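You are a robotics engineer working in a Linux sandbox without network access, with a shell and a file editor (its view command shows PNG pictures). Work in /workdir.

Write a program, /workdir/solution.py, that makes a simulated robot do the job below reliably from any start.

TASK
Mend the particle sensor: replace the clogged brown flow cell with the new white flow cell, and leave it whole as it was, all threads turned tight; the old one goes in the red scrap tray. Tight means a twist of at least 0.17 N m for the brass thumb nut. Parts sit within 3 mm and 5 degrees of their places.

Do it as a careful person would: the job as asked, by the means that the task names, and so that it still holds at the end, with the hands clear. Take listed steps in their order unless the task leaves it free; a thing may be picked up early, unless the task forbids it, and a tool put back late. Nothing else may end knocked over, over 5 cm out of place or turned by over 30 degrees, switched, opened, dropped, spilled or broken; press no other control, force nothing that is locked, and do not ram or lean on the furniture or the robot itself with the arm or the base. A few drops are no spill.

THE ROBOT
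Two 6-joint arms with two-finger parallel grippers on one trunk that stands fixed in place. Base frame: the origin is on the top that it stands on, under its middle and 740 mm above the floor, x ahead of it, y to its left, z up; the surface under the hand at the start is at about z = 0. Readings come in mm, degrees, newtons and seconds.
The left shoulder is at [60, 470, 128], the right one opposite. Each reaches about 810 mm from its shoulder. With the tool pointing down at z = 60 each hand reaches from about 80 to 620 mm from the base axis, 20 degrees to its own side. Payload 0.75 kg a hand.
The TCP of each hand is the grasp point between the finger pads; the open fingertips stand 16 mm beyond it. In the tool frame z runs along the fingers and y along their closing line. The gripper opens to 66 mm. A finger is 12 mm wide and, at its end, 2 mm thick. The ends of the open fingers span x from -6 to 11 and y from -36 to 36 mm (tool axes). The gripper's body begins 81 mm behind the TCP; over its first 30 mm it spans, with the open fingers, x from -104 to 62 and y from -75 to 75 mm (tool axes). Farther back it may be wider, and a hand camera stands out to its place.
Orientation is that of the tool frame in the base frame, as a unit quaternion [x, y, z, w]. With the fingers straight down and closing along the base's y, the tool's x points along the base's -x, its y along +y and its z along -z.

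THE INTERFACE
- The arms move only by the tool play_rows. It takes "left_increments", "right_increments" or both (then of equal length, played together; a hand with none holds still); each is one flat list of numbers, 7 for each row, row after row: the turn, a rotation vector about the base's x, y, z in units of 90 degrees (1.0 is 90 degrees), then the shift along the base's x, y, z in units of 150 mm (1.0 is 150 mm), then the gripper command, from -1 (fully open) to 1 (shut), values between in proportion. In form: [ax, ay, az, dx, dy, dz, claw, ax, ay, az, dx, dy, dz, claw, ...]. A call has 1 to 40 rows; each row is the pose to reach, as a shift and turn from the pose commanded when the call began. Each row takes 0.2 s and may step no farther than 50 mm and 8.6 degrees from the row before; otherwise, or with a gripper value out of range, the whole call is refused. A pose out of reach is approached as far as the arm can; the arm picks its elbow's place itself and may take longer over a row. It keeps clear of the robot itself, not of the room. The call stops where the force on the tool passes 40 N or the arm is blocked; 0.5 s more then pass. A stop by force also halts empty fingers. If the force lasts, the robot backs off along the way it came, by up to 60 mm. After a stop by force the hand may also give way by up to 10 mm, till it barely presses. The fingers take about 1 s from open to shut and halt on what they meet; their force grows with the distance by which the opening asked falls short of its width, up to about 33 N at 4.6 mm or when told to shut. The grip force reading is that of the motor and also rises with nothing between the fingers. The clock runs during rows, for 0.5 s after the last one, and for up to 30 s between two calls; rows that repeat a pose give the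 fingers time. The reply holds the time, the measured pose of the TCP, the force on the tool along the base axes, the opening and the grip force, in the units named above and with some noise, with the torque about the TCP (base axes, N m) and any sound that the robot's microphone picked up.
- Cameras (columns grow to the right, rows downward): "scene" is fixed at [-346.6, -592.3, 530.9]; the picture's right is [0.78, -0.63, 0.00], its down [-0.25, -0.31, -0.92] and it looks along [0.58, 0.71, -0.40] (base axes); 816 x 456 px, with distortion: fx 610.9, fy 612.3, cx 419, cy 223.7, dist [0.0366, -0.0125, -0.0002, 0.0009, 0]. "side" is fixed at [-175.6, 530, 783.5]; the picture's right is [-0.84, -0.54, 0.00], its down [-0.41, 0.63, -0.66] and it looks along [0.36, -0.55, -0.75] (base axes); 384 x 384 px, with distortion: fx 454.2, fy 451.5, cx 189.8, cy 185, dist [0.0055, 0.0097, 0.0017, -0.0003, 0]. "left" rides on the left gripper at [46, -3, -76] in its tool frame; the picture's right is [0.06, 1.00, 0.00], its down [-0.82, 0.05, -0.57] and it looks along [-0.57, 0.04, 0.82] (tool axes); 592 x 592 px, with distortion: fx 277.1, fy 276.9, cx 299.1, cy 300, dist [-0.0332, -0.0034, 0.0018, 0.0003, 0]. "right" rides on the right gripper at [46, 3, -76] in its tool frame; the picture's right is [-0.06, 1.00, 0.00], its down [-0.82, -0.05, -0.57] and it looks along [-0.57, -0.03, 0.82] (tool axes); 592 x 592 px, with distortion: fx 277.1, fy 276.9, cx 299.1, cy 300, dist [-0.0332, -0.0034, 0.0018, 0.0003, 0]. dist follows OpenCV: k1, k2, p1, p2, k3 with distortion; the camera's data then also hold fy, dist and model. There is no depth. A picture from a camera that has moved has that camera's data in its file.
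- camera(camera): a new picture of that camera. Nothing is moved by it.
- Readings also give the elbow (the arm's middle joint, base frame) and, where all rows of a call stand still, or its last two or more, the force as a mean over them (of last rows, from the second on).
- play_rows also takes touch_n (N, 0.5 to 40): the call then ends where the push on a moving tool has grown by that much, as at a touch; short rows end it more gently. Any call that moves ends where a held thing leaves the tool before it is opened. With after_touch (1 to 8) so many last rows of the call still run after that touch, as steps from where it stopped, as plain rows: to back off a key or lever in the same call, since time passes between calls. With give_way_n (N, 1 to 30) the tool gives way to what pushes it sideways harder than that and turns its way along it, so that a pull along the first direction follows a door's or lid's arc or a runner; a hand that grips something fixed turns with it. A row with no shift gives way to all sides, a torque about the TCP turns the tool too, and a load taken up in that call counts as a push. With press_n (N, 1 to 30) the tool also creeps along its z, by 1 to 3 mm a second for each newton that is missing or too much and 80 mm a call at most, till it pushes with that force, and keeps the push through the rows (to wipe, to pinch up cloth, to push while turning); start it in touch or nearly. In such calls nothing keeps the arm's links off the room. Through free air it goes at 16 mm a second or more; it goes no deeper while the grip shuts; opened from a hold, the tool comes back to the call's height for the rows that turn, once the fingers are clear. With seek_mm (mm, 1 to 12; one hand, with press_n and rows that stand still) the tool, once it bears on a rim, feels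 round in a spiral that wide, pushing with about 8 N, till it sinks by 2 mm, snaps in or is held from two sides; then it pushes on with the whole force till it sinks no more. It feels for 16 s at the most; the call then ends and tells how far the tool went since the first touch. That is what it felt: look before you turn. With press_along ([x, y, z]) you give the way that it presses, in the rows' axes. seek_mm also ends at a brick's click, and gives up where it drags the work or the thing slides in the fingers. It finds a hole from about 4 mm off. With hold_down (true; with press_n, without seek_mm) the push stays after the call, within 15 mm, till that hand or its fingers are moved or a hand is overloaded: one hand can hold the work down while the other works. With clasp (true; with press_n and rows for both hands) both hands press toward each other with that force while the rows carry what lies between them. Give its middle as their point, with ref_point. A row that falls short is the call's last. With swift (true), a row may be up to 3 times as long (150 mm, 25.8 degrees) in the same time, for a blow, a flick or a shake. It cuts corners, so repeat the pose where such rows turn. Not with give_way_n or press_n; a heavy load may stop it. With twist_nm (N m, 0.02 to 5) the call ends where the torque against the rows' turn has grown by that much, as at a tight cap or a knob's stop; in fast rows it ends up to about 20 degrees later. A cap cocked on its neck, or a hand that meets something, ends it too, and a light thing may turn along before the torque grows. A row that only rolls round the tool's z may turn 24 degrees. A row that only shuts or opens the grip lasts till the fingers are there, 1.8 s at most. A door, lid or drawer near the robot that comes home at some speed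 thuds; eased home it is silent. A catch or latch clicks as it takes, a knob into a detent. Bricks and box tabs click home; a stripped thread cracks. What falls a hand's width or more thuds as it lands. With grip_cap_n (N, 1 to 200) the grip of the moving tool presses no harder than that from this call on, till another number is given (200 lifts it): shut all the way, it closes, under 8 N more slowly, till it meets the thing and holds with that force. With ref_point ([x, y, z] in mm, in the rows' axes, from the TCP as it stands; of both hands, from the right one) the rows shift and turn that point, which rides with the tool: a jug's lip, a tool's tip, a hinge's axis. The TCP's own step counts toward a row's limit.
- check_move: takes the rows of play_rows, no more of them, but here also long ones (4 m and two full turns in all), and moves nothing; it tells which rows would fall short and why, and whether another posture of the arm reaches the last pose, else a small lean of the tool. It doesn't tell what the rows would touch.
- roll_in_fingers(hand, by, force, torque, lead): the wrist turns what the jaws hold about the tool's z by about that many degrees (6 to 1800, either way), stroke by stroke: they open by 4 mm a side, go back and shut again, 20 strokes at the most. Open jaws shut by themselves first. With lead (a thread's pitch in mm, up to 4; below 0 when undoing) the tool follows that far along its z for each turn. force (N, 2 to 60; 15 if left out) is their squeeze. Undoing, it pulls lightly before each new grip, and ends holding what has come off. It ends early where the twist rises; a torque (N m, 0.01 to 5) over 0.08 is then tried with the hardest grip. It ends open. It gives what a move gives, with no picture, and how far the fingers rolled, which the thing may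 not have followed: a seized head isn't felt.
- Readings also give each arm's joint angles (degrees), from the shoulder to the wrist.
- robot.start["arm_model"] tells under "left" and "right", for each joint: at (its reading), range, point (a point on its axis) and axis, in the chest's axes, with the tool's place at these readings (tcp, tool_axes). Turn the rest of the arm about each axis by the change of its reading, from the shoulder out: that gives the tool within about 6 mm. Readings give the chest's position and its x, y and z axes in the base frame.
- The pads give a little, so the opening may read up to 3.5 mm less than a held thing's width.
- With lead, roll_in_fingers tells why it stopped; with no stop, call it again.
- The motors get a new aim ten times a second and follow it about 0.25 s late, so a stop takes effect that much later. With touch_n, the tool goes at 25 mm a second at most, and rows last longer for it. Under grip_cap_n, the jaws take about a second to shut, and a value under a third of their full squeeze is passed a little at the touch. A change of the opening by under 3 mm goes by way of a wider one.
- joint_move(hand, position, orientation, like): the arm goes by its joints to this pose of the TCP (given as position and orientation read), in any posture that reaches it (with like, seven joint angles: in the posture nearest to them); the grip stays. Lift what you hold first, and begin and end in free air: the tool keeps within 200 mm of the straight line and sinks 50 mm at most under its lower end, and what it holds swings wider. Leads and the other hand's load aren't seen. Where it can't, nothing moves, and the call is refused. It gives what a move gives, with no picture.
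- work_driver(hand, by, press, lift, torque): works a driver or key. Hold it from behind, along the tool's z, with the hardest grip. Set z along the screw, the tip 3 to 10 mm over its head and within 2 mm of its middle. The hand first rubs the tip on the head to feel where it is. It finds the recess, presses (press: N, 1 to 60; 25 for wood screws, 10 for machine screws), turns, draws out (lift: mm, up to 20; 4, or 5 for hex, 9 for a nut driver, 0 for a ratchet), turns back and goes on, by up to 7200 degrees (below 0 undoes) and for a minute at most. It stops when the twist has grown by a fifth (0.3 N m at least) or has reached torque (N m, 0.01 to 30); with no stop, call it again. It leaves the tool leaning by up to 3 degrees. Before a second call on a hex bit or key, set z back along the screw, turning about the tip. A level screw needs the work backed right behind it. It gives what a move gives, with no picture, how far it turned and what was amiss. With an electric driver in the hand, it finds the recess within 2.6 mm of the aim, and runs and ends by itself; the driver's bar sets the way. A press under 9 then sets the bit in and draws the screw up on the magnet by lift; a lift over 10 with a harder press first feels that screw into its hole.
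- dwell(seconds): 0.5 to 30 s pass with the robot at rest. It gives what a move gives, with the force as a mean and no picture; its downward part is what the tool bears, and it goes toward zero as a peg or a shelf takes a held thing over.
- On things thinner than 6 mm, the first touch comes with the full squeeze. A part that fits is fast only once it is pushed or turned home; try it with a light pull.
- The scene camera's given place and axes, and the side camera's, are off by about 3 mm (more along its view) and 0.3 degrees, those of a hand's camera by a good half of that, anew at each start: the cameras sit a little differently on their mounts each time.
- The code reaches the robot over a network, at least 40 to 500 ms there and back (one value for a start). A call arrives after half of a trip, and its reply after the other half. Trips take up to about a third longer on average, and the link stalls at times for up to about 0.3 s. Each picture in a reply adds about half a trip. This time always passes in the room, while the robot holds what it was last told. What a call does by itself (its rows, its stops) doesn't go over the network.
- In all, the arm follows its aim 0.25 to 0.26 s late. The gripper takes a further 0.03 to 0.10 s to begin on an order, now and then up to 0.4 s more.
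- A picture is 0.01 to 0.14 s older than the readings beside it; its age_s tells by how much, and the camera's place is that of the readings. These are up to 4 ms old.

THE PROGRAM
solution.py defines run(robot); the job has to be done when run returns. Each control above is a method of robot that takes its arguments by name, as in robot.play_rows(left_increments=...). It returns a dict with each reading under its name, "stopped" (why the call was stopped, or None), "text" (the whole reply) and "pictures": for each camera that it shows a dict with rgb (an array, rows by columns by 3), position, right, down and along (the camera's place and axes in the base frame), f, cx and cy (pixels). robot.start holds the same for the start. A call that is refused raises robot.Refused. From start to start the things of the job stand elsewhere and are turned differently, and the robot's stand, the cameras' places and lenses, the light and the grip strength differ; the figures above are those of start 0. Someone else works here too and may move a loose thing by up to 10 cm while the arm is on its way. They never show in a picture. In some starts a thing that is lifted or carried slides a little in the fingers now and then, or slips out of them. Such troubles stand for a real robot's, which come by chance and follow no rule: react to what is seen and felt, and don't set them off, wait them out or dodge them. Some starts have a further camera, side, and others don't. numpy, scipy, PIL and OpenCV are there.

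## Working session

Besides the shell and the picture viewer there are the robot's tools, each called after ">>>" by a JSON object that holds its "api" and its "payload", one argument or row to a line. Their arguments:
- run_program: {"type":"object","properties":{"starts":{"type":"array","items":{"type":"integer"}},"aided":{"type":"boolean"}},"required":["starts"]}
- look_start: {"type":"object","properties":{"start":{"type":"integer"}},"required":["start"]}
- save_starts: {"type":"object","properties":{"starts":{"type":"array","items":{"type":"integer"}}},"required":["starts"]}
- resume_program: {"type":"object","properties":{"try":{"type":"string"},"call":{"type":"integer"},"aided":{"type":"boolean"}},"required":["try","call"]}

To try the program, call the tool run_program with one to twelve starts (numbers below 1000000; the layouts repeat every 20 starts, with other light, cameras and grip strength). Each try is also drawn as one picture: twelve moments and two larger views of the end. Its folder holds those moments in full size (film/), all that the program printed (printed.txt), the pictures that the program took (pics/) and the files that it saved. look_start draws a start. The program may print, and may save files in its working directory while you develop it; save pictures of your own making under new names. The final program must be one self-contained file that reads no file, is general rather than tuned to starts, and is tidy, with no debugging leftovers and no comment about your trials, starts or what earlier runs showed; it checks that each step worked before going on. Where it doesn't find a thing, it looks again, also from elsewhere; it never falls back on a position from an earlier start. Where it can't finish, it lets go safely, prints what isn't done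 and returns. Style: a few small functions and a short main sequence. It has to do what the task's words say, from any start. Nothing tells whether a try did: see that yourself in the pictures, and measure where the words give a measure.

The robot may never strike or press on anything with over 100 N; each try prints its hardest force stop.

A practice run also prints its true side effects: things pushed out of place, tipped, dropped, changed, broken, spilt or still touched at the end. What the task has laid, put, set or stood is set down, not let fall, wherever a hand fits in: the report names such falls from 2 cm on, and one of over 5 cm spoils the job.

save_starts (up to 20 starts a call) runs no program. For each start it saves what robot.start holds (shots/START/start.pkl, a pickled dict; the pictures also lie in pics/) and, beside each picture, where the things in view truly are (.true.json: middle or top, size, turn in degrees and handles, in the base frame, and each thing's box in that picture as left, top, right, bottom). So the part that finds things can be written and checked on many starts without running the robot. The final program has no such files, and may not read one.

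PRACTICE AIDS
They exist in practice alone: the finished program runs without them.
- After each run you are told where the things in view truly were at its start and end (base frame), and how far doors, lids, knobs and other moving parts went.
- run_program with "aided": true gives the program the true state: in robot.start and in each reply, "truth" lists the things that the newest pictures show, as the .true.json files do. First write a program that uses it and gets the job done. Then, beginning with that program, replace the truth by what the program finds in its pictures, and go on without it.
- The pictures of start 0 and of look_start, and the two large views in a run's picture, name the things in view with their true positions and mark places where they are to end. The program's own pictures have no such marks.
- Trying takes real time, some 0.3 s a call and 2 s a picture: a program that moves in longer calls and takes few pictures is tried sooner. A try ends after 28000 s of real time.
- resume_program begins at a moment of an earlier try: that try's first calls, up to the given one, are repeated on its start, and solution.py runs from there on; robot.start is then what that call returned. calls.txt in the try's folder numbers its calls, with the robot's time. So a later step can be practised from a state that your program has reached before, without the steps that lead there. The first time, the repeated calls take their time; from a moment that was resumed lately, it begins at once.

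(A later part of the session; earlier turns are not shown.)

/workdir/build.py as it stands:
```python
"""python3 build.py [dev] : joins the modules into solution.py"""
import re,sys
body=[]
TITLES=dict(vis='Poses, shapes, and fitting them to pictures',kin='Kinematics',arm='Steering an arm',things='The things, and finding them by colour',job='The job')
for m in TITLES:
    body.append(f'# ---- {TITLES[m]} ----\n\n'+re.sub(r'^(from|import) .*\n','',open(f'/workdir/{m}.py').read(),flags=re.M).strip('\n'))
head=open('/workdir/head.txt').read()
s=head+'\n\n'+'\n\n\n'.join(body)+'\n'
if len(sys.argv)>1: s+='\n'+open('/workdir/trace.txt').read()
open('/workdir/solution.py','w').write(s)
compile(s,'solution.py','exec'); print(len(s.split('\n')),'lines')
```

```bash
cd /workdir && sed -n 560,1120p /tmp/cand.py
```

```text
        """Joint readings along the straight way to a pose, eased at both ends."""
        start = self.q if start is None else start
        end, here = self.readings_for(goal, start), self.tool(start)[:3, 3]
        if end is None:
            raise Trouble(f"the {self.hand} arm can't reach {goal[:3, 3].round()}")
        coarse = [self.chain.pose(q) for q in np.linspace(start, end, 7)]
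        turn = 6 * max(np.linalg.norm(gap_between(A, B)[3:]) for A, B in zip(coarse, coarse[1:]))
        n = int(np.ceil(1.57 * max(np.linalg.norm(goal[:3, 3] - here) / step, turn / min(7.5, step), 0.1)))
        out = []
        for t in (1 - np.cos(np.linspace(0, np.pi, n + 1)[1:])) / 2:
            q = start + t * (end - start)
            T = self.tool(q)
            T[:3, 3] = here + t * (goal[:3, 3] - here)
            straight = self.readings_for(T, q)
            out.append(q if straight is None else straight)
        return out

    def follow(self, path, free=True, least=0.03, **options):
        """Lead the joints along a path. In free air, learn from where they end and take the strain off."""
        at, way, aims = self.q, np.zeros(6), [self.aim]
        for q in path:
            moves = np.abs(q - at) > least
            way, at = np.where(moves, np.sign(q - at), way), np.where(moves, q, at)
            d = gap_between(self.chain.pose(at + self.trail(q, way)), aims[-1])
            n = int(max(np.linalg.norm(d[:3]) / 48, np.linalg.norm(d[3:]) / 8.3)) + 1
            aims += [nudged(aims[-1], d * (k + 1) / n) for k in range(n)]
        done = self.play(aims[1:] + aims[-1:] * 3 + [self.chain.pose(at + self.trail(at))] * free, **options)
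        if done and free and np.abs(at - self.q).max() < 1.5:
            short = np.clip(at - self.q, -0.4, 0.4) * np.abs(way)
            self.lag += [0.45 * short, 0.35 * short * way]
            self.lag[1] = np.clip(self.lag[1], -0.1, 0.3)
        return done

    def off(self, goal):
        return np.abs(gap_between(goal, self.tool()) * [1, 1, 0.4, 1, 1, 1.5]).max()

    def go(self, goal, step=35.0, within=None):
        """Move through free air; with within, go on correcting till that near (mm, degrees)."""
        path = self.path(goal, step)
        done = self.follow(path)
        for _ in range(6 if within else 0):
            if not done or self.off(goal) < within or self.push > 15:
                break
            done = self.follow(path[-1:], least=np.array([0.04, 0.15, 0.06, 0.08, 0.08, 0.12]))
        if not done or self.off(goal) > 10:
            raise Trouble(f"the {self.hand} arm didn't get to {goal[:3, 3].round()}: {self.stop}")

    def draw(self, mm):
        """Go straight up, in short steps so that a part that catches isn't wrenched."""
        start = self.tool()
        for rise in np.linspace(0, mm, int(mm / 7) + 2)[1:]:
            self.follow(self.path(moved(start, (0, 0, rise)), 35)[-1:], free=False)
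            if start[2, 3] + rise - self.tool()[2, 3] > 9:
                self.relax()
                raise Trouble(f"the {self.hand} hand is held back")

    def relax(self):
        """Stop pushing."""
        self.play([self.chain.pose(self.q + self.trail(self.q))] * 2)

    def seek(self):
        """Feel round for the hole that the held part rests beside."""
        lower = self.chain.pose(self.readings_for(moved(self.tool(), (0, 0, -10)), self.q))
        down = (lower - self.chain.pose(self.q))[:3, 3]
        self.relax()
        if self.play([self.aim] * 2, press_n=8, seek_mm=3, press_along=(down / np.linalg.norm(down)).tolist()):
            self.settle()

    def settle(self):
        """Command the present pose afresh."""
        self.aim = self.chain.pose(self.q + self.trail(self.q))
        self.take(self.robot.joint_move(hand=self.hand, position=self.aim[:3, 3].tolist(),
                                        orientation=Rot.from_matrix(self.aim[:3, :3]).as_quat().tolist(),
                                        like=np.insert(self.q, 2, 0).tolist()))

    def grip(self, opening):
        self.opening = opening
        self.play([self.aim] * 2)

    def wound(self):
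        """The wrist's angle, clockwise as seen from behind the fingers."""
        return self.q[5] * self.chain.spin

    def roll(self, degrees, step=23.5, **options):
        n = int(abs(degrees) / step) + 1
        aims = [self.aim @ frame(turn=(0, 0, degrees * k / n)) for k in range(1, n + 1)]
        return self.play(aims + aims[-1:], **options)


# ---- The things, and finding them by colour ----

# Least and greatest log(red / green), log(blue / green) and log brightness, measured against the bench.
COLOURS = {"blue": ((-3, 0.2, -1.3), (-0.14, 3, 2)), "red": ((0.6, -1.2, -1.3), (4, 0.3, 2)),
           "white": ((0.025, -0.25, -0.7), (0.18, -0.06, 2)), "brass": ((0.14, -4, -1.3), (0.55, -0.45, 2)),
           "brown": ((0.2, -1.3, -1.3), (0.6, -0.22, 2))}


def tints(rgb):
    """Per pixel: log(red / green), log(blue / green) and log brightness."""
    logs = np.log(cv2.GaussianBlur(rgb.astype(np.float32), (0, 0), 0.8) + 8)
    return np.dstack([logs[..., 0] - logs[..., 1], logs[..., 2] - logs[..., 1], logs.max(2)])


def bench_tint(view):
    """The commonest pale tint in the half of a picture that looks down."""
    pixels = tints(view.rgb[:260:4, ::4]).reshape(-1, 3)
    return np.median(pixels[(np.abs(pixels[:, :2]).max(1) < 0.25) & (pixels[:, 2] > 4.3)], 0)


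class Thing:
    """Something on the bench. Its frame lies in the middle of its foot; face is the pose and the half sizes
    of the side by which it is recognised, and yaws are the ways it is looked for."""

    def __init__(self, name, shape, colour=None, face=None, pose=None, yaws=(0,)):
        self.name, self.shape, self.colour, self.face, self.pose, self.yaws = name, shape, colour, face, pose, yaws
        self.outline = np.vstack([s.points for s in shape])

    def distance(self, X):
        """From each point to the thing."""
        Y = apply(inv(self.pose), X)
        return np.min([np.linalg.norm(Y - np.clip(Y, s.lo, s.hi), axis=-1) for s in self.shape], 0)

    def clearance(self, points, enough=60):
        """From the nearest of the points to the thing, as far as it matters."""
        Y = apply(inv(self.pose), points)
        near = ((Y > self.outline.min(0) - enough) & (Y < self.outline.max(0) + enough)).all(1)
        return min(enough, self.distance(points[near]).min()) if near.any() else enough

    def probes(self):
        """Points on its face, and points round about it."""
        T, half = self.face[0], np.array(self.face[1], float)
        inner, outer = half - np.minimum(0.5 * half, 10), half + 12
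        steps = [np.linspace(-1, 1, 2 + int(np.sqrt(h) / 2)) for h in half]
        on, about = lattice(*steps, [0]), lattice(*(np.linspace(-1, 1, len(s) + 1) for s in steps), [0])
        about = about[np.abs(about).max(1) > 0.99]
        return apply(T, on * np.r_[inner, 0]), apply(T, about * np.r_[outer, 0])


def colour_votes(view, colour, others):
    """Per pixel: 1 where the colour shows, 0 where another does, and -1 where it is too dark or too bright to
    tell, or where the fingers or other known things are in the way."""
    tint = tints(view.rgb) - view.bench
    match = ((tint > COLOURS[colour][0]) & (tint < COLOURS[colour][1])).all(2).astype(np.uint8)
    match = cv2.morphologyEx(match, cv2.MORPH_OPEN, np.ones((3, 3)))
    free = view.free * (match | (tint[..., 2] > -1) & (view.rgb[..., 1] < 250))
    for other in others:
        X = apply(other.pose, other.outline)
        X = X[(X - view.T[:3, 3]) @ view.T[:3, 2] > 5]
        if len(X) > 2:
            cv2.fillConvexPoly(free, cv2.convexHull(np.rint(view.project(X)).astype(np.int32)), 0)
    return np.pad(np.where(free > 0, match, -1).astype(np.int8), 1, constant_values=-1)


def count_votes(views, maps, X, screens=()):
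    """For each point: in how many pictures it has the colour, and in how many it can be seen at all."""
    hits = votes = 0
    for view, colours in zip(views, maps):
        u, v = np.clip(np.rint(view.project(X.reshape(-1, 3))).astype(int) + 1, 0, np.array(colours.shape[::-1]) - 1).T
        seen = colours[v, u].reshape(X.shape[:-1])
        for shape, T in screens:
            seen[np.any([s.hides(apply(inv(T), view.T[:3, 3]), apply(inv(T), X)) for s in shape], 0)] = -1
        hits, votes = hits + (seen > 0), votes + (seen >= 0)
    return hits, votes


def likeness(thing, views, maps, spots):
    """For each spot (x, y, yaw): how far the thing's colour covers its face there and not the surroundings."""
    inner, outer = thing.probes()
    points, n, scores = np.vstack([inner, outer]), len(inner), []
    for some in np.array_split(spots, 1 + len(spots) // 2000):
        flat = (points[:, :2] @ [1, 1j]) * np.exp(1j * np.radians(some[:, 2:])) + some[:, :2] @ [[1], [1j]]
        hits, votes = count_votes(views, maps, np.stack(np.broadcast_arrays(flat.real, flat.imag, points[:, 2]), -1))
        covered = hits[:, :n].sum(1) / (votes[:, :n].sum(1) + n / 4)
        scores.append(covered - hits[:, n:].sum(1) / (votes[:, n:].sum(1) + 1))
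    return np.concatenate(scores)


def scan(thing, views, others, area):
    """Likely poses of a thing in an area (x0, x1, y0, y1), going by its colour; the best comes first."""
    half = np.array(thing.face[1], float)
    step, turn = 2 * np.sqrt(half.min()), thing.yaws[1] - thing.yaws[0] if len(thing.yaws) > 1 else 0
    spots = lattice(np.arange(*area[:2], step), np.arange(*area[2:], step), thing.yaws)
    finer = lattice(*(np.unique(np.linspace(-s, s, 7)) for s in (step, step, turn)))
    maps = [colour_votes(view, thing.colour, others) for view in views]
    score = likeness(thing, views, maps, spots)
    for _ in range(4):
        spot = spots[score.argmax()]
        for scale in (3, 2, 1, 1) if half.min() > 100 else (1, 0.5):
            near = spot + scale * finer
            fine = likeness(thing, views, maps, near)
            spot = near[fine.argmax()]
        if fine.max() < 0.35:
            return
        x, y, yaw = spot
        yield frame((x, y, 0), (0, 0, yaw))
        score[np.hypot(spots[:, 0] - x, spots[:, 1] - y) < half.max() + 12] = -1


def lumps(part, views, others, screens, area, step=6):
    """The middles of the lumps in space that have the part's colour in the pictures; the likeliest comes first."""
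    maps = [colour_votes(view, part.colour, [t for t in others if t.colour == part.colour]) for view in views]
    axes = np.arange(*area[:2], step), np.arange(*area[2:], step), np.arange(step / 2, max(130, part.size.max()), step)
    X = lattice(*axes)
    hits, votes = count_votes(views, maps, X)
    likely = hits > 1
    hits[likely], votes[likely] = count_votes(views, maps, X[likely], screens)
    solid = (hits > 1) & (hits > 0.55 * votes)
    labels = ndimage.label(solid.reshape([len(a) for a in axes]))[0].ravel()
    bulk = np.bincount(labels)[1:] * step ** 3 / part.size.prod()
    firm = np.bincount(labels, hits)[1:] / np.bincount(labels)[1:]
    score = np.log(firm) - np.abs(np.log(bulk)) / 2
    return [np.average(X[labels == k + 1], 0, hits[labels == k + 1] ** 2) for k in np.argsort(-score) if bulk[k] > 0.1]


def flat_face(z, half):
    return frame((0, 0, z)), half


def on_bench(T, z):
    """The pose stood upright with its foot at height z."""
    return frame((*T[:2, 3], z), (0, 0, heading(T)))


def settled(T):
    """How a part comes to rest that is let go at T."""
    return T if level(T) else on_bench(T, 0)


def upright(T):
    return T[2, 2] > 0.996


def level(T):
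    """Whether a side is up, whichever it is."""
    return np.abs(T[2, :3]).max() > 0.996


def squared(T):
    """The pose with a slight tilt taken out, whichever side is up."""
    k = np.abs(T[2, :3]).argmax()
    axis = T[:3, k] * np.sign(T[2, k])
    return nudged(T, np.r_[0, 0, 0, np.degrees(np.cross(axis, (0, 0, 1)))]) if level(T) else T


class Part(Thing):
    """A thing that gets handled. Its proper holds (tool poses in its frame, each with a cost) are across its x,
    so far above its foot. It meets its guides when it is entry above its seat."""

    marks, twins = (), ()

    def __init__(self, name, shape, colour, grip_height, entry, seat, symmetry=360):
        super().__init__(name, shape, colour, pose=seat)
        self.grip_height, self.entry, self.seat, self.symmetry = grip_height, entry, seat, symmetry
        self.size, self.centre = shape[0].hi - shape[0].lo, (shape[0].hi + shape[0].lo) / 2
        self.round, self.flat = isinstance(shape[0], Rod), self.size[2] < self.size[0]
        ways = lattice(range(0, 360, 45), [0]) if self.round else lattice((90, -90), (0, 20, -20))
        self.holds = [(abs(lean) / 12, downward((0, 0, grip_height), yaw, lean)) for yaw, lean in ways]
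        self.held, self.failed = None, []

    def middle(self):
        return apply(self.pose, self.centre)

    def lay(self, T):
        """Take it to lie at T, or as near to that as the bench allows."""
        T = T if self.seated(T) else squared(T)
        self.pose = moved(T, (0, 0, max(0, -1 - self.lowest(T))))

    def lowest(self, T):
        return apply(T, self.outline)[:, 2].min()

    def attitudes(self):
        """Poses about its middle for all the ways in which it can stand, lean or lie."""
        tilts, spins = (range(0, 181, 15), [0]) if self.round else (range(0, 106, 15), range(0, 180, 15))
        turns = [(way, tilt, spin) for tilt in tilts for spin in spins
                 for way in np.linspace(0, 360, 1 + int(23 * np.sin(np.radians(tilt))), endpoint=False)]
        return [frame(turn=turn) @ frame(-self.centre)
                for turn in Rot.from_euler("ZYZ", turns, degrees=True).as_rotvec(degrees=True)]

    def width(self, hold):
        return np.ptp(self.outline @ hold[:3, 1])

    def opening(self, hold):
        return min(OPEN, self.width(hold) + (18 if self.proper(hold) else 12))

    def proper(self, hold):
        return any(np.allclose(hold, h) for _, h in self.holds)

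    def failures(self, arm, hold):
        return sum(a is arm and np.allclose(h, hold) for a, h in self.failed)

    def behind(self, across, lean):
        """How far the grasp point stays short of its middle, in a makeshift hold across this direction."""
        return 12

    def makeshifts(self, T):
        """Further holds, each with a cost, for when it has fallen or is hemmed in at T."""
        faces = np.vstack([sign * U[:3, :3].T for U in self.alike(T) for sign in (1, -1)])
        long, holds = T[:3, self.size.argmax()] * self.size.max() / 4, []
        for x, y, z in np.unique(faces[np.abs(faces[:, 2]) < 0.65].round(6), axis=0):
            across = frame(turn=(0, 0, np.degrees(np.arctan2(-x, y)))) @ frame(turn=(np.degrees(np.arcsin(z)), 0, 0))
            for lean, aside in lattice((0, 20, -20, 45, -45), [0] if self.round else (0, 1, -1)):
                tool = across @ downward((0, 0, 0), 0, lean) @ frame((0, 0, -self.behind((x, y, z) @ T[:3, :3], lean)))
                tool = moved(tool, apply(T, self.centre) + aside * long)
                tips = apply(tool, lattice((-6, 11), [0], [16]))[:, 2].min()
                hold = inv(T) @ moved(tool, (0, 0, max(0, self.lowest(T) + 3.5 - tips)))
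                clear_of_hand = apply(inv(hold), self.outline)[:, 2].min() > -55
                if self.width(hold) < 60 and abs(aside * long @ (x, y, z)) < 1 and clear_of_hand:
                    holds.append((4 + abs(lean) / 20 + 3 * abs(z) + 2 * abs(aside), hold))
        return holds

    def rests(self):
        """Ways to set it on level ground, each with a cost: upright, or else as near to that as it can be turned.
        A flat bar is set aslant on an edge, from where it falls flat."""
        turns = [(0, 90, 0), (0, -90, 0), (90, 0, 0), (-90, 0, 0)] + [(180, 0, 0)] * bool(self.twins)
        if self.flat and not self.round:
            turns = [(0, 54, 0), (0, -54, 0)]
        turned = [frame(turn=turn) @ frame(-self.centre) for turn in turns if not upright(self.pose)]
        return [(0, np.eye(4))] + [(9 - 7 * T[2, 2], moved(T, (0, 0, -self.lowest(T)))) for T in turned]

    def righting(self, T):
        """The handiest holds by which it can be turned from T to a better rest."""
        now = next(cost for cost, rest in self.rests() if rest[2, :3] @ T[2, :3] > 0.9)
        better = [rest for cost, rest in self.rests() if cost < now - 1]
        holds = [hold for _, hold in sorted(self.makeshifts(T), key=lambda way: way[0])]
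        return [hold for hold in holds if any((rest @ hold)[2, 2] < -0.6 for rest in better)][:8]

    def alike(self, T):
        return [T @ frame(turn=(0, 0, yaw)) for yaw in range(0, 360, self.symmetry)]

    def which_way_up(self, T, views, others):
        """Of T and its twins, which have much the same outline, the pose whose marks the pictures bear out."""
        def support(U):
            return 3 * U[2, 2] + sum(evidence(view, self.shape, self.marks, U, others) for view in views)

        best = max([T] + [T @ twin for twin in self.twins], key=support) if self.twins else T
        return T if best is T else fit_jointly(views, self.shape, best, others)[0]

    def likeliest(self, T):
        """Of the poses that look the same as T, the one that is most upright and least turned."""
        turns = [(0, 0, 0), (0, 0, 180)] + [(180, 0, 0), (0, 180, 0)] * bool(self.flat and not self.round)
        poses = [T @ frame(self.centre, turn) @ frame(-self.centre) for turn in turns]
        return max(poses, key=lambda U: 9 * U[2, 2] + (self.pose is not None and U[:3, 1] @ self.pose[:3, 1]))

    def seated(self, T=None):
        T = self.pose if T is None else T
        return upright(T) and np.hypot(*(T - self.seat)[:2, 3]) < 5 and abs((T - self.seat)[2, 3]) < self.entry + 4


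def on_sensor(T):
    return T is not None and (np.abs(T[:2, 3]) < (30, 95)).all()


PLINTH = [Box((-54.1, 54.1), (-119.2, 119.2), (0, 8)), Box((-31.65, 31.65), (-95.6, 95.6), (8, 30))]
CLOSED = PLINTH + [Box((-27.8, 27.8), (-90, 90), (30, 88))] + [
    rod for y in (-74, 74) for rod in (Rod(0, y, 11.6, (88, 102.7), 0.1), Ring((0, y, 102.7), 3.5, weight=0.5))]
OPENED = PLINTH + [solid for s in (-1, 1) for solid in (
    Box((-13.64, 13.64), sorted((s * 19.4, s * 41.55)), (54.1, 54.2)),
    Box((-13.3, 13.3), sorted((s * 19.7, s * 41.2)), (30, 54), 0),
    Rod(0, s * 30, 2.45, (54.2, 80), 0.3), Rod(0, s * 74, 2.8, (34, 96), 0.2))]
HOOD = [Box((-27.9, 27.9), (-90, 90), (0, 58))] + [Ring((0, y, 58), 4) for y in (-74, 74)]
BAR = [Box((-13.85, 13.85), (-40.85, 40.85), (0, 10.3))] + [
    Ring((0, y, z), r, (flip, 0, 0))
    for z, flip in ((10.3, 0), (0, 180)) for y, r in ((-30, 3.07), (0, 4.3), (30, 3.07))]
CELL = [Box((-9.75, 9.75), (-11.77, 11.77), (0, 50.1)), Rod(0, 0, 3, (50.1, 62), 0.5)]
WINDOWS = [ring for s in (-1, 1) for ring in (Ring((0, s * 12, 27), 7, (-s * 90, 0, 0), 2),
                                              Ring((s * 10, 0, 27), 7, (0, s * 90, 0), 2))]
NUT = [Rod(0, 0, 11.9, (5, 15)), Rod(0, 0, 7.5, (0, 5)), Ring((0, 0, 15), 3.5), Ring((0, 0, 0), 3.5, (180, 0, 0))]
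TRAY = [Box((-50, 50), (-65, 65), (0, 4))] + [wall for s in (-1, 1) for wall in (
    Box(sorted((s * 47, s * 50)), (-65, 65), (4, 28)), Box((-50, 50), sorted((s * 62, s * 65)), (4, 28)))]
LEAFLET = [Box((0.51 * z + 5, 193), (-210, 210), (z, z + 19)) for z in np.arange(0, 265, 19)]
LEAFLET_FACE = frame((67.4, 0, 132.3), (0, -63, 0)), (148.5, 210)
MAST = [Box((-48, 48), (-48, 48), (0, 48)), Box((-38, 38), (-38, 38), (48, 115)), Box((-90, 15), (-20, 20), (115, 300))]
ARM_FOOT = [Box((-200, 110), (-110, 110), (0, 25)), Box((-180, 75), (-75, 75), (25, 200))]


class Hood(Part):
    """It is open below and has a label on either side. From its side, it has to be stood on end first."""

    marks = HOOD[1:] + [Box(x, (-45, 45), (18, 40)) for x in ((-28, -27.9), (27.9, 28))]
    twins = [frame((0, 0, 29), (0, roll, 0)) @ frame((0, 0, -29)) for roll in (90, 180, 270)]

    def behind(self, across, lean):
        return (32 if abs(across[2]) > 0.7 else 20) / np.cos(np.radians(lean))

    def rests(self):
        return [(23 if cost and abs(T[2, 1]) < 0.5 else cost, T) for cost, T in super().rests()]


class Nut(Part):
    """It has a collar below. strokes: how many it takes at the least to come off its stud."""

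    marks = NUT[2:] + [Ring((0, 0, z), 7.5, (180, 0, 0), weight) for z, weight in ((0, 1), (5, 0.5))]
    twins = [frame((0, 0, 20), (180, 0, 0))]
    strokes = 7


# ---- The job ----

CARRY = 114.0  # things are carried with their foot this high
TIGHT = 0.17  # N m
WRIST = 165.0  # the wrist is wound this far either way
NUT_TRAVEL = 6.1  # a nut's turns, and its way in mm, from the top of its stud to tight
VANTAGES = [((150, 260), -70, 15), ((150, 260), -20, 15), ((170, 350), -60, -10),
            ((130, 170), -90, 0), ((240, 220), -110, 0), ((70, 230), -120, 0), ((200, 330), 10, 0)]
STANCES = [((0, 120, 200), -90), ((40, 70, 160), -135), ((0, 60, 150), -90), ((-40, 70, 160), -45),
           ((-45, 40, 150), 0), ((-60, 170, 150), -70)]


def up(T, mm):
    return moved(T, (0, 0, mm))


def backed(tool, mm):
    """A tool's pose raised in the plane between its fingers."""
    way = np.cross(np.cross(tool[:3, 1], (0, 0, 1)), tool[:3, 1])
    return moved(tool, mm * way / np.linalg.norm(way))


@functools.lru_cache
def hand_points(opening):
    """Points on the fingers, the gripper's body and the camera, in the tool's frame."""
    across, face, side, z = lattice(np.linspace(0, 1, 4), (0, 1), (-1, 1), (16, 11, 5, -3, -13, -25, -40, -55, -70)).T
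    flare = np.interp(-z, (-16, 36), (0, 20))
    fingers = np.c_[across * (17 + 2 * flare) - 6 - flare, side * (opening / 2 + face * (2 + flare)), z]
    rail = lattice(np.linspace(-32, 32, 5), np.linspace(-75, 75, 11), (-80, -110))
    bracket = lattice(np.linspace(-104, -44, 5), np.linspace(-30, 30, 5), (-95, -140))
    return np.vstack([fingers, rail, bracket, lattice((46, 64), (-22, 0, 22), (-62, -90))])


def room(tool, opening, things):
    """How far a hand keeps from these things; nothing if it meets the bench."""
    points = apply(tool, hand_points(round(opening)))
    return min(t.clearance(points) for t in things) if points[:, 2].min() > 0 else 0


def own_body(arm):
    """The robot's arm feet and mast, where this arm reckons them."""
    feet = [Thing("arm", ARM_FOOT, pose=arm.base() @ frame((60, y, 0))) for y in (470, -470)]
    return feet + [Thing("mast", MAST, pose=arm.base())]


class Bench:
    """What is known of the things on the bench, in the sensor's frame, and the ways of looking at them."""

    def __init__(self, robot):
        self.arms = [Arm(robot, hand) for hand in ("left", "right")]
        self.sensor = Thing("sensor", CLOSED, "blue", flat_face(88, (28, 90)), np.eye(4), np.arange(-75, 91, 15))
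        self.tray = Thing("scrap tray", TRAY, "red", flat_face(20, (50, 65)), None, np.arange(0, 180, 30))
        self.leaflet = Thing("leaflet", LEAFLET, "white", LEAFLET_FACE, None, np.arange(-45, 46, 15))
        self.nuts = [Nut("thumb nut", NUT, "brass", 20.5, 8, frame((0, y, 88)), 45) for y in (-74, 74)]
        self.hood = Hood("hood", HOOD, "blue", 47, 12, frame((0, 0, 30)))
        self.bar = Part("keeper bar", BAR, "red", 19.5, 12, frame((0, 0, 68)))
        self.old = Part("brown flow cell", CELL, "brown", 50, 16, frame((0, 0, 18)), 180)
        self.new = Part("white flow cell", CELL + WINDOWS, "white", 50, 16, frame((0, 0, 18)), 180)
        self.new.pose = None
        self.parts = [*self.nuts, self.hood, self.bar, self.old, self.new]
        self.things = [self.sensor, self.tray, self.leaflet, *self.parts]

    def others(self, thing):
        return [t for t in self.things if t is not thing and t.pose is not None]

    def in_the_way(self, thing):
        return [(t.shape, t.pose) for t in self.others(thing) if t is self.sensor or t in self.parts]

    def area(self, T=None, reach=130):
        """The bench within the arms' reach, or the part of it round a pose."""
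        if T is not None:
            return T[0, 3] - reach, T[0, 3] + reach, T[1, 3] - reach, T[1, 3] + reach
        x, y = self.arms[0].base()[:2, 3]
        return x - 70, x + 520, y - 480, y + 480

    def look(self, arm):
        view = arm.look()
        if arm.bench is None:
            arm.bench = bench_tint(view)
        view.bench = arm.bench
        for part in self.parts:
            if arm.part is part:
                part.pose = arm.tool() @ part.held
        return view

    def ceiling(self):
        """A height that nothing on the bench reaches."""
        resting = [p for p in self.parts if p.pose is not None and all(arm.part is not p for arm in self.arms)]
        return max([CARRY] + [apply(p.pose, p.outline)[:, 2].max() + 9 for p in resting])

    def headroom(self, arm, *poses):
        """How high a hand has to be to pass over everything, with what it holds turned as in these poses."""
        return self.ceiling() + max(T[2, 3] - arm.part.lowest(T @ arm.part.held) if arm.part else 26 for T in poses)

    def rise(self, arm):
        here = arm.tool()
        arm.go(up(here, max(0, self.headroom(arm, here) - here[2, 3])))

    def passable(self, arm, stops):
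        """Whether a hand gets from stop to stop without sweeping through anything tall."""
        tall, path = own_body(arm) + [self.leaflet] * (self.leaflet.pose is not None), [arm.q]
        for T in stops:
            if arm.readings_for(T, path[-1]) is None:
                return False
            path = arm.path(T, 45, path[-1])
            if any(room(arm.tool(q), OPEN, tall) < 2 for q in path[::2]):
                return False
        return True

    def cross(self, arm, goal, step=35):
        """Go to a pose at height: straight, or else by way of a place where the hand has room to turn."""
        here = arm.tool()
        shifts = [apply(frame(turn=(0, 0, way)), (far, 0, 0)) for far, way in lattice((70, 140), range(0, 360, 45))]
        routes = [[goal]] + [[moved(here, shift), moved(goal, shift), goal] for shift in shifts]
        for T in next((route for route in routes if self.passable(arm, route)), [goal]):
            arm.go(T, step)

    def travel(self, arm, goal):
        """Up, across above everything, and down to a pose; the other arm makes room first."""
        for other in self.arms:
            if other is not arm and other.busy:
                self.withdraw(other)
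        arm.busy, here = True, arm.tool()
        height = self.headroom(arm, here, goal)
        if np.hypot(*(goal - here)[:2, 3]) > 12 or np.abs(gap_between(goal, here)[3:]).max() > 12:
            if here[2, 3] < height - 4:
                arm.go(up(here, height - here[2, 3]))
            if goal[2, 3] >= height - 4:
                return self.cross(arm, goal)
            self.cross(arm, up(goal, height - goal[2, 3]))
        arm.go(goal)

    def vantage(self, arm, k):
        (x, y), yaw, lean = VANTAGES[k]
        return arm.base() @ downward((x, arm.side * y, 250), arm.side * yaw, lean)

    def withdraw(self, arm):
        self.rise(arm)
        self.cross(arm, self.vantage(arm, 2), step=45)
        arm.busy = False

    def look_from(self, arm, T):
        self.travel(arm, T)
        return self.look(arm)

    def spot_sensor(self, arm, view):
        """Look for the closed sensor in a picture taken by an arm that knows only roughly where it is."""
        for T in scan(self.sensor, [view], [], self.area(np.eye(4))):
            guesses = [nudged(T, d) for d in lattice([0], [0], range(-30, 31, 15), [0], [0], range(-12, 13, 4))]
            T, share, cov = max((fit_pose(view, CLOSED, G, (30, 30, 30, 8, 8, 8), reaches=(5, 3, 2, 2, 2))
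                                 for G in search_pose(view, CLOSED, guesses, 44)), key=lambda fit: fit[1])
            if share > 0.8 and abs(T[2, 3]) < 60 and T[2, 2] > 0.97:
                arm.expect(T)
                arm.sighted(view, T, cov)
                return True
        return False

    def sight(self, arm, view, pixels=0):
        """Let the arm learn where it truly is from a picture of the sensor."""
        shape, others = self.sensor.shape, [] if self.sensor.shape is CLOSED else self.in_the_way(self.sensor)
        T = search_pose(view, shape, [np.eye(4)], pixels)[0] if pixels else np.eye(4)
        T, share, cov = fit_pose(view, shape, T, (20, 20, 20, 5, 5, 5) if pixels else (3, 3, 3, 1, 1, 1), others,
                                 (5, 3, 2, 2))
        if share > 0.7:
            arm.sighted(view, T, cov)
```

```bash
cd /workdir && sed -n 1120,1680p /tmp/cand.py
```

```text
            arm.sighted(view, T, cov)
            arm.place_view(view)
        return share > 0.7

    def calibrate(self, arm):
        """Let an arm learn its errors by looking at the sensor from all round; gives the pictures."""
        views = []
        for (x, y, z), yaw in STANCES * 2:
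            poses = (downward((x, arm.side * (y + more), z), arm.side * yaw) for more in range(0, 300, 20))
            T = next((T for T in poses if arm.effort(T) < 1.5 and room(T, OPEN, own_body(arm)) > 15), None)
            if T is not None and len(arm.sightings) < len(STANCES):
                views.append(self.look_from(arm, T))
                if not (arm.sightings and self.sight(arm, views[-1], pixels=24)):
                    self.spot_sensor(arm, arm.place_view(views[-1]))
        if len(arm.sightings) < 4:
            raise Trouble(f"the {arm.hand} camera doesn't make out the sensor")
        return views

    def overview(self):
        """Pictures from the vantages till they show the hood, apart from the leaflet's drawings; and its place."""
        wide = []
        for k in range(len(VANTAGES)):
            for arm in self.arms:
                arm.go(self.vantage(arm, k), step=45)
                wide.append((arm, self.look(arm)))
            if k > 1:
                views = [view for _, view in wide]
                self.leaflet.pose = next(scan(self.leaflet, views, [], self.area()), None)
                for place in lumps(self.hood, views, [], [], self.area(), step=8):
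                    if self.leaflet.pose is None or self.leaflet.distance(place) > 50:
                        return wide, frame((*place[:2], 0))
        raise Trouble("the sensor isn't to be seen")

    def survey(self):
        """Find the sensor, let both arms learn their errors at it, and find the loose things."""
        for arm in self.arms:
            arm.settle()
        (wide, rough), close = self.overview(), []
        self.leaflet.pose = None
        for arm in self.arms:
            arm.expect(rough)
            close += [(arm, view) for view in self.calibrate(arm)]
            rough = inv(arm.base())
        self.things += own_body(arm)
        self.sensor.shape, self.sensor.colour = OPENED, None
        wide, close = ([arm.place_view(view) for arm, view in views] for views in (wide, close))
        self.leaflet.pose = next(scan(self.leaflet, wide, self.others(self.leaflet), self.area()), None)
        self.find_tray(wide)
        self.locate(self.new, wide + close)

    def look_about(self):
        """Pictures from one vantage after another, by the hands that are free."""
        for k in range(len(VANTAGES)):
            for arm in self.arms:
                if not arm.part:
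                    yield self.look_from(arm, self.vantage(arm, k))

    def look_round(self, place):
        """Pictures of a place from three sides, as far as an arm gets there."""
        over = (*place[:2], self.ceiling() + 36)
        ring = [frame(over, (0, 0, yaw)) @ downward((-55, 0, 0)) for yaw in range(0, 360, 30)]
        ring = [T for T in ring if room(T, OPEN, self.others(None)) > 15]
        arm = min(self.arms, key=lambda arm: sum(min(3, arm.effort(T)) for T in ring))
        ring = sorted((T for T in ring if arm.effort(T) < 2), key=lambda T: arm.readings_for(T)[5])
        arm.grip(OPEN)
        return [self.look_from(arm, ring[k * len(ring) // 6]) for k in (1, 3, 5) if len(ring) > 2]

    def find_tray(self, views):
        """Find the tray in the pictures at hand, or else in further ones."""
        for views in itertools.chain([views], ([view] for view in self.look_about())):
            for self.tray.pose in scan(self.tray, views, self.others(self.tray), self.area()):
                return
        raise Trouble("the scrap tray isn't to be seen")

    def could_lie(self, part, place):
        """Whether a part's middle can be there: with something under it, and not within the hood."""
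        below = place - lattice([0], [0], np.arange(0, part.size.max() + 12, 3))
        borne = below[-1, 2] < 0 or min(t.distance(below).min() for t in self.others(part)) < 3
        return borne and (part is self.hood or self.hood.distance(place) > 2)

    def lumps_of(self, part, views, area, step=6):
        places = lumps(part, views, self.others(part), self.in_the_way(part), area, step) if views else []
        return [place for place in places if self.could_lie(part, place)]

    def recognise(self, part, views, place):
        """The pose of a part near a place, and how well the pictures bear it out. It is sought standing or
        lying level, and then also leaning, if there is something to lean on."""
        others, area = self.in_the_way(part), self.area(frame(place), 25 + part.size.max() / 2)
        small, best = [view.shrunk(min(1, 70 / part.size.max())) for view in views], (0, None)
        for middle in self.lumps_of(part, views, area, step=4)[:1]:
            beside = min(t.distance(middle) for t in self.others(part)) < 0.7 * part.size.max()
            for leaning in (False, True)[:1 + beside]:
                guesses = [moved(T, middle) for T in part.attitudes() if level(T) != leaning]
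                for screens, keep in (((), 60), (others, 8)):
                    guesses = search_jointly(small, part.shape, guesses, middle, screens, keep)
                fits = [fit_jointly(small + views, part.shape, G, others) for G in guesses]
                best = max([best] + [(np.average(sorted(shares[-3:]), weights=(1, 2, 2)), T) for T, shares in fits
                                     if self.could_lie(part, apply(T, part.centre))], key=lambda fit: fit[0])
                if best[0] > 0.8:
                    break
        return best

    def examine(self, part, place):
        """Look at a place from several sides; if the part is there, take its pose."""
        views = self.look_round(place)
        share, T = self.recognise(part, views, place)
        if share > 0.64:
            part.lay(part.likeliest(part.which_way_up(T, views, self.in_the_way(part))))
        return share > 0.64

    def locate(self, part, views=()):
        """Find a part by its colour in the pictures at hand or round where it was, or else further afield."""
        views, tried = list(views or self.look_round(part.middle())), []

        def promising(place):
            drawn = self.leaflet.pose is not None and self.leaflet.distance(place) < 8
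            return not drawn and all(np.linalg.norm(place - old) > 20 for old in tried)

        for further in itertools.chain([[]], ([view] for view in self.look_about())):
            views += further
            for place in list(filter(promising, self.lumps_of(part, views, self.area())))[:1 if further else 2]:
                tried.append(place)
                if self.examine(part, place):
                    return
        raise Trouble(f"the {part.name} isn't to be seen")

    def check(self, arm, part, pixels=14):
        """Look whether a part is still about where it was, and take its pose afresh."""
        view, others = self.look(arm), self.in_the_way(part)
        if on_sensor(part.pose):
            self.sight(arm, view)
        guesses, spread = [part.pose], (2, 2, 2, 1.5, 1.5, 2)
        if not part.seated():
            turned = [nudged(part.pose, np.r_[np.zeros(5), yaw]) for yaw in (-4, 0, 4)]
            guesses += search_pose(view, part.shape, turned, pixels, others, height=part.middle()[2])
            tilt = 0.4 if level(part.pose) else 3
            spread = (10, 10, 0.3 if part.round else 2.5, tilt, tilt, 10)
        T, share, _ = max((fit_pose(view, part.shape, G, spread, others, (4, 3, 2, 2)) for G in guesses),
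                          key=lambda fit: fit[1])
        if share > 0.55:
            part.lay(T)
        return share > 0.55

    def pinpoint(self, arm, nut):
        """Measure exactly where a nut stands on the hood, between the fingers."""
        view = self.look(arm)
        self.sight(arm, view)
        view.free[:] = 1
        T = search_pose(view, NUT, [nut.pose], 16, height=nut.pose[2, 3] + 15)[0]
        nut.pose, share, _ = fit_pose(view, NUT, T, (3, 3, 0.02, 0.02, 0.02, 1), (), (4, 3, 2, 2))
        if share < 0.45:
            raise Trouble("the thumb nut doesn't stand on the hood")

    def regard(self, arm):
        """See how the part lies in the fingers now; it can slide between the pads and turn about their axis."""
        part, view = arm.part, self.look(arm)
        own = copy.copy(view)
        own.T, own.free = arm.eye(), np.ones_like(view.free)
        pitches = [0] if part.round else range(-16, 17, 4)
        slides = [frame((0, 0, dz), (0, pitch, 0)) @ part.held for dz, pitch in lattice((-4, 0, 4, 8), pitches)]
        fits, spread = [], (3, 1.5, 3, 0.4, 0.1 if part.round else 3, 0.4)
        for k, G in enumerate([part.held] + search_pose(own, part.shape, slides, 16, keep=3)):
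            d = gap_between(G @ arm.hold, np.eye(4))
            prior = frame(d[:3] * [1, 0, 1], (0, d[4], 0)) @ inv(arm.hold)
            T, share, _ = fit_pose(own, part.shape, G, spread, (), (4, 3, 2, 2), prior)
            fits.append((share + 0.08 * (k == 0), T))
        share, held = max(fits, key=lambda fit: fit[0])
        if share > 0.66:
            part.held = held
        part.pose = arm.tool() @ part.held
        return view


def effort(bench, arm, part, T, hold):
    """What it costs to have the hand on a part that lies at T: for lack of room, and for stretching."""
    tool, home = T @ hold, part.seated(T)
    free = room(tool, part.opening(hold), [t for t in bench.others(part) if not (home and on_sensor(t.pose))])
    strain = arm.effort(tool, bench.others(part)) if free > 2 else np.inf
    if strain == np.inf:
        return np.inf
    inward = -T[1, 3] / 2 if home and part.round else 0
    return max(strain, arm.effort(moved(tool, (0, inward, CARRY - part.lowest(T))))) + max(0, 25 - free) / 6 + 8 / free


def plan(bench, part, goals, holding=None):
    """The cheapest arm, hold and goal for moving a part, or None; ways that went wrong before cost more."""
    holds = part.holds if upright(part.pose) else []
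    if goals is not at_seat and not part.seated():
        holds = holds + part.makeshifts(part.pose)
    ways = [(0, holding, holding.hold)] if holding else [
        (cost + effort(bench, arm, part, part.pose, hold) + part.failures(arm, hold) ** 2, arm, hold)
        for arm in bench.arms for cost, hold in holds]
    least, best, goals = np.inf, None, sorted(goals(bench, part), key=lambda goal: goal[0])
    for first, arm, hold in sorted(ways, key=lambda way: way[0]):
        for second, goal in goals:
            if first + second >= least:
                break
            cost = first + second + effort(bench, arm, part, goal, hold)
            if cost < least:
                least, best = cost, (arm, hold, goal)
    return best


def free_spots(bench, part):
    """Places to set a part down, each with a cost: roomy, near its seat and well within an arm's reach."""
    base, rests = bench.arms[0].base(), part.rests()
    half = np.abs(np.vstack([apply(T, part.outline) for _, T in rests])).max(0)
    long = half[1] > 2 * half[0]
    rim = lattice(np.linspace(-half[0], half[0], 3), np.linspace(-half[1], half[1], 7), [12])
    spots = lattice(np.arange(0, 420, 15), np.arange(-420, 421, 15), (0, 45, 90, -45) if long else [0])
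    poses = np.array([base @ frame((x, y, 0), (0, 0, yaw)) for x, y, yaw in spots])
    X = rim @ poses[:, :3, :3].transpose(0, 2, 1) + poses[:, None, :3, 3]
    reach = np.hypot(spots[:, 0] - 60, np.abs(spots[:, 1]) - 470)
    far = np.hypot(*(poses - part.seat)[:, :2, 3].T)
    cost = far / 100 + np.abs(spots[:, 2]) / 150 + np.maximum(0, reach - 480) / 40
    cost[(apply(inv(base), X)[..., 0].min(1) < -40) | (reach < 190)] = np.inf
    for other in bench.others(part):
        free = other.distance(X).min(1)
        wanted = 90 if other is bench.new else 50
        cost += np.where(free > 18, np.maximum(0, wanted - free) / 20, np.inf)
    if bench.leaflet.pose is not None:
        cost[apply(inv(bench.leaflet.pose), X)[..., 0].max(1) > -18] = np.inf
    goals = []
    while len(goals) < 18 and cost.min() < np.inf:
        k = cost.argmin()
        goals.append((cost[k], on_bench(poses[k], 0)))
        cost[np.abs(spots - spots[k]).max(1) < 50] = np.inf
    yaws = range(0, 360, (360 if long else 90) // (1 if upright(part.pose) else 2))
    return [(cost + more, T @ frame(turn=(0, 0, yaw)) @ rest)
            for cost, T in goals for yaw in yaws for more, rest in rests]


def standing_spots(bench, part):
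    return [(cost, T) for cost, T in free_spots(bench, part) if upright(settled(T))]


def stopovers(bench, part, goals):
    """Free spots, at a higher cost where it is hard to bring the part on to a goal, or to stand it up."""
    fit = [(arm, hold) for arm in bench.arms for _, hold in part.holds
           if any(effort(bench, arm, part, T, hold) < np.inf for _, T in goals)]
    spots = []
    for cost, T in free_spots(bench, part):
        rest = settled(T)
        ways = fit if upright(rest) else itertools.product(bench.arms, part.righting(rest))
        spots.append((cost + 8 * all(effort(bench, arm, part, rest, hold) > 4 for arm, hold in ways), T))
    return spots


def in_tray(bench, part):
    return [(cost, up(bench.tray.pose, 4) @ frame(turn=(0, 0, yaw)) @ rest)
            for yaw in range(0, 360, 30) for cost, rest in part.rests()]


def at_seat(bench, part):
    return [(0, T) for T in part.alike(part.seat)]


def lower(arm, start, way, step=3.0):
    """From a pose, go straight down in short steps till something bears the tool. False if nothing does."""
    for depth in np.arange(step, way + step, step):
        before = arm.tool()[2, 3]
        done = arm.follow(arm.path(up(start, -depth), 35)[-1:], free=False)
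        z = arm.tool()[2, 3]
        stalled = before - z < 0.4 * step and z - start[2, 3] + depth + max(0, arm.push) / 3 > 6.5
        if stalled or arm.push > 22 or not done:
            return True
    return False


def holding(arm):
    return arm.opening == 0 and -3.5 < arm.gap - arm.width < 1.7


def over_stud(arm, nut, turned, wrist):
    """The tool's pose for gripping a nut that stands so many degrees from tight, with the wrist wound thus."""
    T = up(nut.seat, np.clip(turned / 360, 0, NUT_TRAVEL)) @ downward((0, 0, nut.grip_height))
    return T @ frame(turn=(0, 0, wrist - arm.readings_for(T)[5] * arm.chain.spin))


def regrip(arm, nut, turned, wrist):
    arm.grip(arm.width + 13)
    arm.roll(wrist - arm.wound())
    goal = over_stud(arm, nut, turned, wrist)
    if arm.off(goal) > 1.1:
        arm.go(goal, within=1)
    arm.grip(0)
    if not holding(arm):
        raise Trouble("the thumb nut isn't on its stud")


def comes_off(arm):
    """Pull lightly at what the fingers hold; let go of the pull if it stays."""
    start = arm.tool()
    for pull in (4, 8):
        arm.follow(arm.path(up(start, pull), 35)[-1:], free=False)
        if arm.tool()[2, 3] - start[2, 3] > 3.5:
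            return True
    arm.follow(arm.path(start, 35)[-1:], free=False)
    arm.relax()
    return False


def unscrew(arm, nut):
    for stroke in range(14):
        regrip(arm, nut, stroke * 2 * WRIST, WRIST)
        arm.roll(-2 * WRIST)
        if stroke >= nut.strokes - 1 and comes_off(arm):
            nut.strokes = 1
            return
    raise Trouble("the thumb nut doesn't come off")


def twist(arm):
    return arm.reply[arm.hand + "_wrist_torque"][2]


def tighten(arm, idle):
    """Turn on in small steps, reading the twist. The greatest twist that two readings in a row bore out."""
    twists = [0.0, 0.0]
    while len(twists) < 20 and arm.wound() < WRIST and min(twists[-2:]) < 1.5 * TIGHT:
        arm.roll(2 if twists[-1] > TIGHT else 5)
        twists.append(twist(arm) - idle)
    return max(map(min, twists, twists[1:]))


def screw_on(arm, nut, left):
    """Run a nut down its stud, about so many degrees, and tighten it."""
    arm.part, idle = None, [0.0]
    for _ in range(12):
        nut.pose = up(nut.seat, max(0, left / 360))
        regrip(arm, nut, left, -WRIST)
        if arm.roll(2 * WRIST, step=23.5 if left > 400 else 9, twist_nm=0.2):
            idle.append(twist(arm))
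        elif tighten(arm, np.median(idle)) > 1.3 * TIGHT:
            if left - (arm.wound() + WRIST) > 360:
                raise Trouble("the thumb nut binds before it is down")
            return
        left -= arm.wound() + WRIST
    raise Trouble("the thumb nut doesn't get tight")


def pick(bench, part, goals):
    """Take a part up, in a way that suits one of the goals; gives the arm and that goal."""
    for _ in range(6):
        way = plan(bench, part, goals)
        if way is None:
            return None
        (arm, hold, goal), expected = way, part.pose
        arm.hold, arm.width = hold, part.width(hold)
        arm.settle()
        arm.grip(part.opening(hold))
        bench.travel(arm, backed(part.pose @ hold, 50))
        if not bench.check(arm, part, pixels=30):
            bench.locate(part)
        elif np.abs(gap_between(part.pose, expected)).max() < 12:
            arm.go(backed(part.pose @ hold, 24), within=1.5)
            if bench.check(arm, part) and np.abs(gap_between(part.pose, expected)).max() < 15:
                break
    else:
        raise Trouble(f"the {part.name} isn't where the hand looks for it")
    if part.round and part.seated():
        arm.go(part.seat @ hold, step=12)
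        unscrew(arm, part)
    else:
        arm.go(squared(part.pose) @ hold, step=12, within=1)
        arm.grip(0)
    if not holding(arm):
        raise Trouble(f"the fingers didn't get the {part.name}")
    arm.part, part.held = part, inv(hold)
    arm.draw(part.entry + 8 if on_sensor(part.pose) else 12)
    bench.regard(arm)
    return arm, goal


def let_go(bench, arm, part, pose):
    """Open the fingers and back away; whether the part is then seen at this pose."""
    if not part.round or not on_sensor(pose):
        arm.relax()
    arm.part = None
    part.lay(pose)
    arm.grip(part.opening(arm.hold))
    arm.go(backed(arm.tool(), 45), step=20)
    return bench.check(arm, part)


def set_down(bench, arm, part, goal):
    bench.travel(arm, up(goal, 40) @ inv(part.held))
    bench.regard(arm)
    arm.go(up(goal, 11) @ inv(part.held), step=15, within=2)
    if not lower(arm, arm.tool(), 27):
        raise Trouble(f"nothing bears the {part.name}")
    if not let_go(bench, arm, part, settled(moved(goal, (arm.tool() @ part.held - goal)[:3, 3]))):
        bench.locate(part)
        raise Trouble(f"the {part.name} doesn't stand where it was put")


def scrap(bench, arm, part, goal):
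    """Stand a part in the tray, wherever that is by the time the hand gets there."""
    for _ in range(4):
        before = bench.tray.pose
        bench.travel(arm, up(goal, CARRY - 4) @ inv(part.held))
        bench.find_tray([bench.look(arm)])
        way = plan(bench, part, in_tray, arm)
        if way is None:
            break
        if np.hypot(*(bench.tray.pose - before)[:2, 3]) < 15:
            return set_down(bench, arm, part, moved(goal, (bench.tray.pose - before)[:3, 3]))
        goal = way[2]
    raise Trouble("the hand doesn't get over the scrap tray")


def insert(bench, arm, part, goal):
    """Lead a part onto its guides and down to its seat."""
    def height():
        return (arm.tool() @ part.held - goal)[2, 3]

    bench.travel(arm, up(goal, part.entry + 14) @ inv(part.held))
    for _ in range(4):
        for gap, within in ((7, 2), (3.5, 0.7)):
            bench.sight(arm, bench.regard(arm))
            over = up(goal, part.entry + gap) @ inv(part.held)
            arm.go(over, step=12, within=within)
        lower(arm, over, part.entry + 12)
        if height() > part.entry / 3:
            arm.seek()
        if height() < part.entry / 3:
            if not let_go(bench, arm, part, goal) or np.abs(gap_between(part.pose, goal)).max() > 3:
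                raise Trouble(f"the {part.name} doesn't sit right")
            return
        arm.draw(part.entry + 10 - height())
    raise Trouble(f"the {part.name} doesn't go home")


def square_up(bench, arm, nut, goal):
    """Stand a held nut on the hood beside its stud and grip it afresh, so that it sits square and at a known depth."""
    over = moved(goal, (0, -goal[1, 3] / 2, 9)) @ inv(nut.held)
    bench.travel(arm, over)
    if not lower(arm, over, 21):
        raise Trouble("the hood doesn't bear the thumb nut")
    arm.relax()
    arm.part, nut.pose = None, on_bench(arm.tool() @ nut.held, goal[2, 3])
    arm.grip(arm.width + 10)
    bench.pinpoint(arm, nut)
    arm.go(nut.pose @ arm.hold, within=1)
    arm.grip(0)
    bench.pinpoint(arm, nut)
    arm.part, nut.held = nut, inv(arm.tool()) @ nut.pose
    arm.go(up(arm.tool(), 15), step=12)


def start_thread(bench, arm, nut, goal):
    """Put a held nut on its stud and give it a first stroke. The degrees turned, or 0 if the thread didn't take."""
    arm.go(up(goal, 14) @ inv(nut.held), step=12)
    bench.sight(arm, bench.look(arm))
    over = up(goal, 10.5) @ inv(nut.held)
    arm.go(over, step=12, within=0.7)
    lower(arm, over, 12, step=2)
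    if (arm.tool() @ nut.held - goal)[2, 3] > NUT_TRAVEL + 0.4:
        arm.seek()
        arm.follow(arm.path(up(goal, NUT_TRAVEL - 3) @ inv(nut.held), 35)[-1:], free=False)
    start = arm.wound()
    arm.roll(WRIST - start, twist_nm=0.2)
    return 0 if comes_off(arm) else arm.wound() - start


def fasten(bench, arm, nut, goal):
    goal = over_stud(arm, nut, 0, -WRIST + 8) @ inv(arm.hold)
    for _ in range(6):
        square_up(bench, arm, nut, goal)
        turned = start_thread(bench, arm, nut, goal)
        if turned:
            break
        arm.draw(12)
        bench.regard(arm)
    else:
        raise Trouble("the thumb nut's thread doesn't take")
    screw_on(arm, nut, NUT_TRAVEL * 360 - turned)
    if not let_go(bench, arm, nut, nut.seat) or nut.pose[2, 3] > nut.seat[2, 3] + 3.5:
        raise Trouble("the thumb nut isn't down")


def free_hands(bench):
    """Set down what is still held, and bring the hands up; gives the parts that have slipped from them."""
    lost = []
    for arm in bench.arms:
        part = arm.part
        if part and arm.gap > arm.width - 5:
            arm.draw(max(0, bench.headroom(arm, arm.tool()) - arm.tool()[2, 3]))
            way = plan(bench, part, free_spots, arm)
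            if way is None:
                raise Trouble(f"there is no place for the {part.name}")
            set_down(bench, arm, part, way[2])
        elif arm.busy:
            if part:
                arm.part, part.pose = None, on_bench(arm.tool() @ part.held, 0)
                lost.append(part)
            arm.settle()
            arm.grip(min(OPEN, arm.gap + 14))
            bench.rise(arm)
    return lost


def move(bench, part, goals, put):
    """Bring a part to one of its goals, by way of the bench if no hold serves both ends; start over on trouble."""
    troubled = False
    for _ in range(10):
        try:
            for lost in free_hands(bench) if troubled else ():
                bench.locate(lost)
            troubled = False
            taken = pick(bench, part, goals)
            if taken:
                return put(bench, taken[0], part, taken[1])
            if goals is in_tray and (np.abs(apply(inv(bench.tray.pose), part.middle())) < (42, 57, 40)).all():
                return
            taken = pick(bench, part, lambda *_: stopovers(bench, part, goals(bench, part)))
            if taken is None:
                bench.locate(part)
                raise Trouble(f"no hand gets at the {part.name}")
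            set_down(bench, taken[0], part, taken[1])
        except Trouble as trouble:
            print(f"{trouble}; trying again")
            part.failed += [(arm, arm.hold) for arm in bench.arms if arm.busy and arm.hold is not None]
            troubled = True
    raise Trouble(f"the {part.name} couldn't be moved")


def clear_hands(bench):
    """Let go of whatever is still held, and take both hands away."""
    try:
        if any(arm.part or arm.opening == 0 for arm in bench.arms):
            free_hands(bench)
        for arm in bench.arms:
            if arm.busy:
                bench.withdraw(arm)
    except Exception as trouble:
        print(f"The hands aren't clear: {trouble}.")


def run(robot):
    bench = Bench(robot)
    steps = [("take off", part, standing_spots, set_down) for part in (*bench.nuts, bench.hood, bench.bar)]
    steps += [("scrap", bench.old, in_tray, scrap)]
    steps += [("put in", part, at_seat, insert) for part in (bench.new, bench.bar, bench.hood)]
    steps += [("tighten", nut, at_seat, fasten) for nut in bench.nuts]
    try:
        bench.survey()
        while steps:
            move(bench, *steps[0][1:])
            steps.pop(0)
        print("The sensor is mended.")
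    except Exception as trouble:
        print(f"Stopped: {trouble}. Not done:", ", ".join(f"{verb} the {part.name}" for verb, part, *_ in steps))
    clear_hands(bench)
```

```bash
cd /workdir && python3 build.py && python3 -c "import ast;ast.parse(open('solution.py').read())" && diff solution.py old/b032/solution.py
```

```text
1674 lines
873c873
<         turns = [(0, 90, 0), (0, -90, 0), (90, 0, 0), (-90, 0, 0)] + [(180, 0, 0)] * bool(self.twins)
---
>         turns = [(0, 90, 0), (0, -90, 0), (90, 0, 0), (-90, 0, 0)] + [(180, 0, 0)] * self.round
945c945
<         return [(23 if cost and abs(T[2, 1]) < 0.5 else cost, T) for cost, T in super().rests()]
---
>         return [(cost + 14 * abs(T[2, 0]), T) for cost, T in super().rests()]
```

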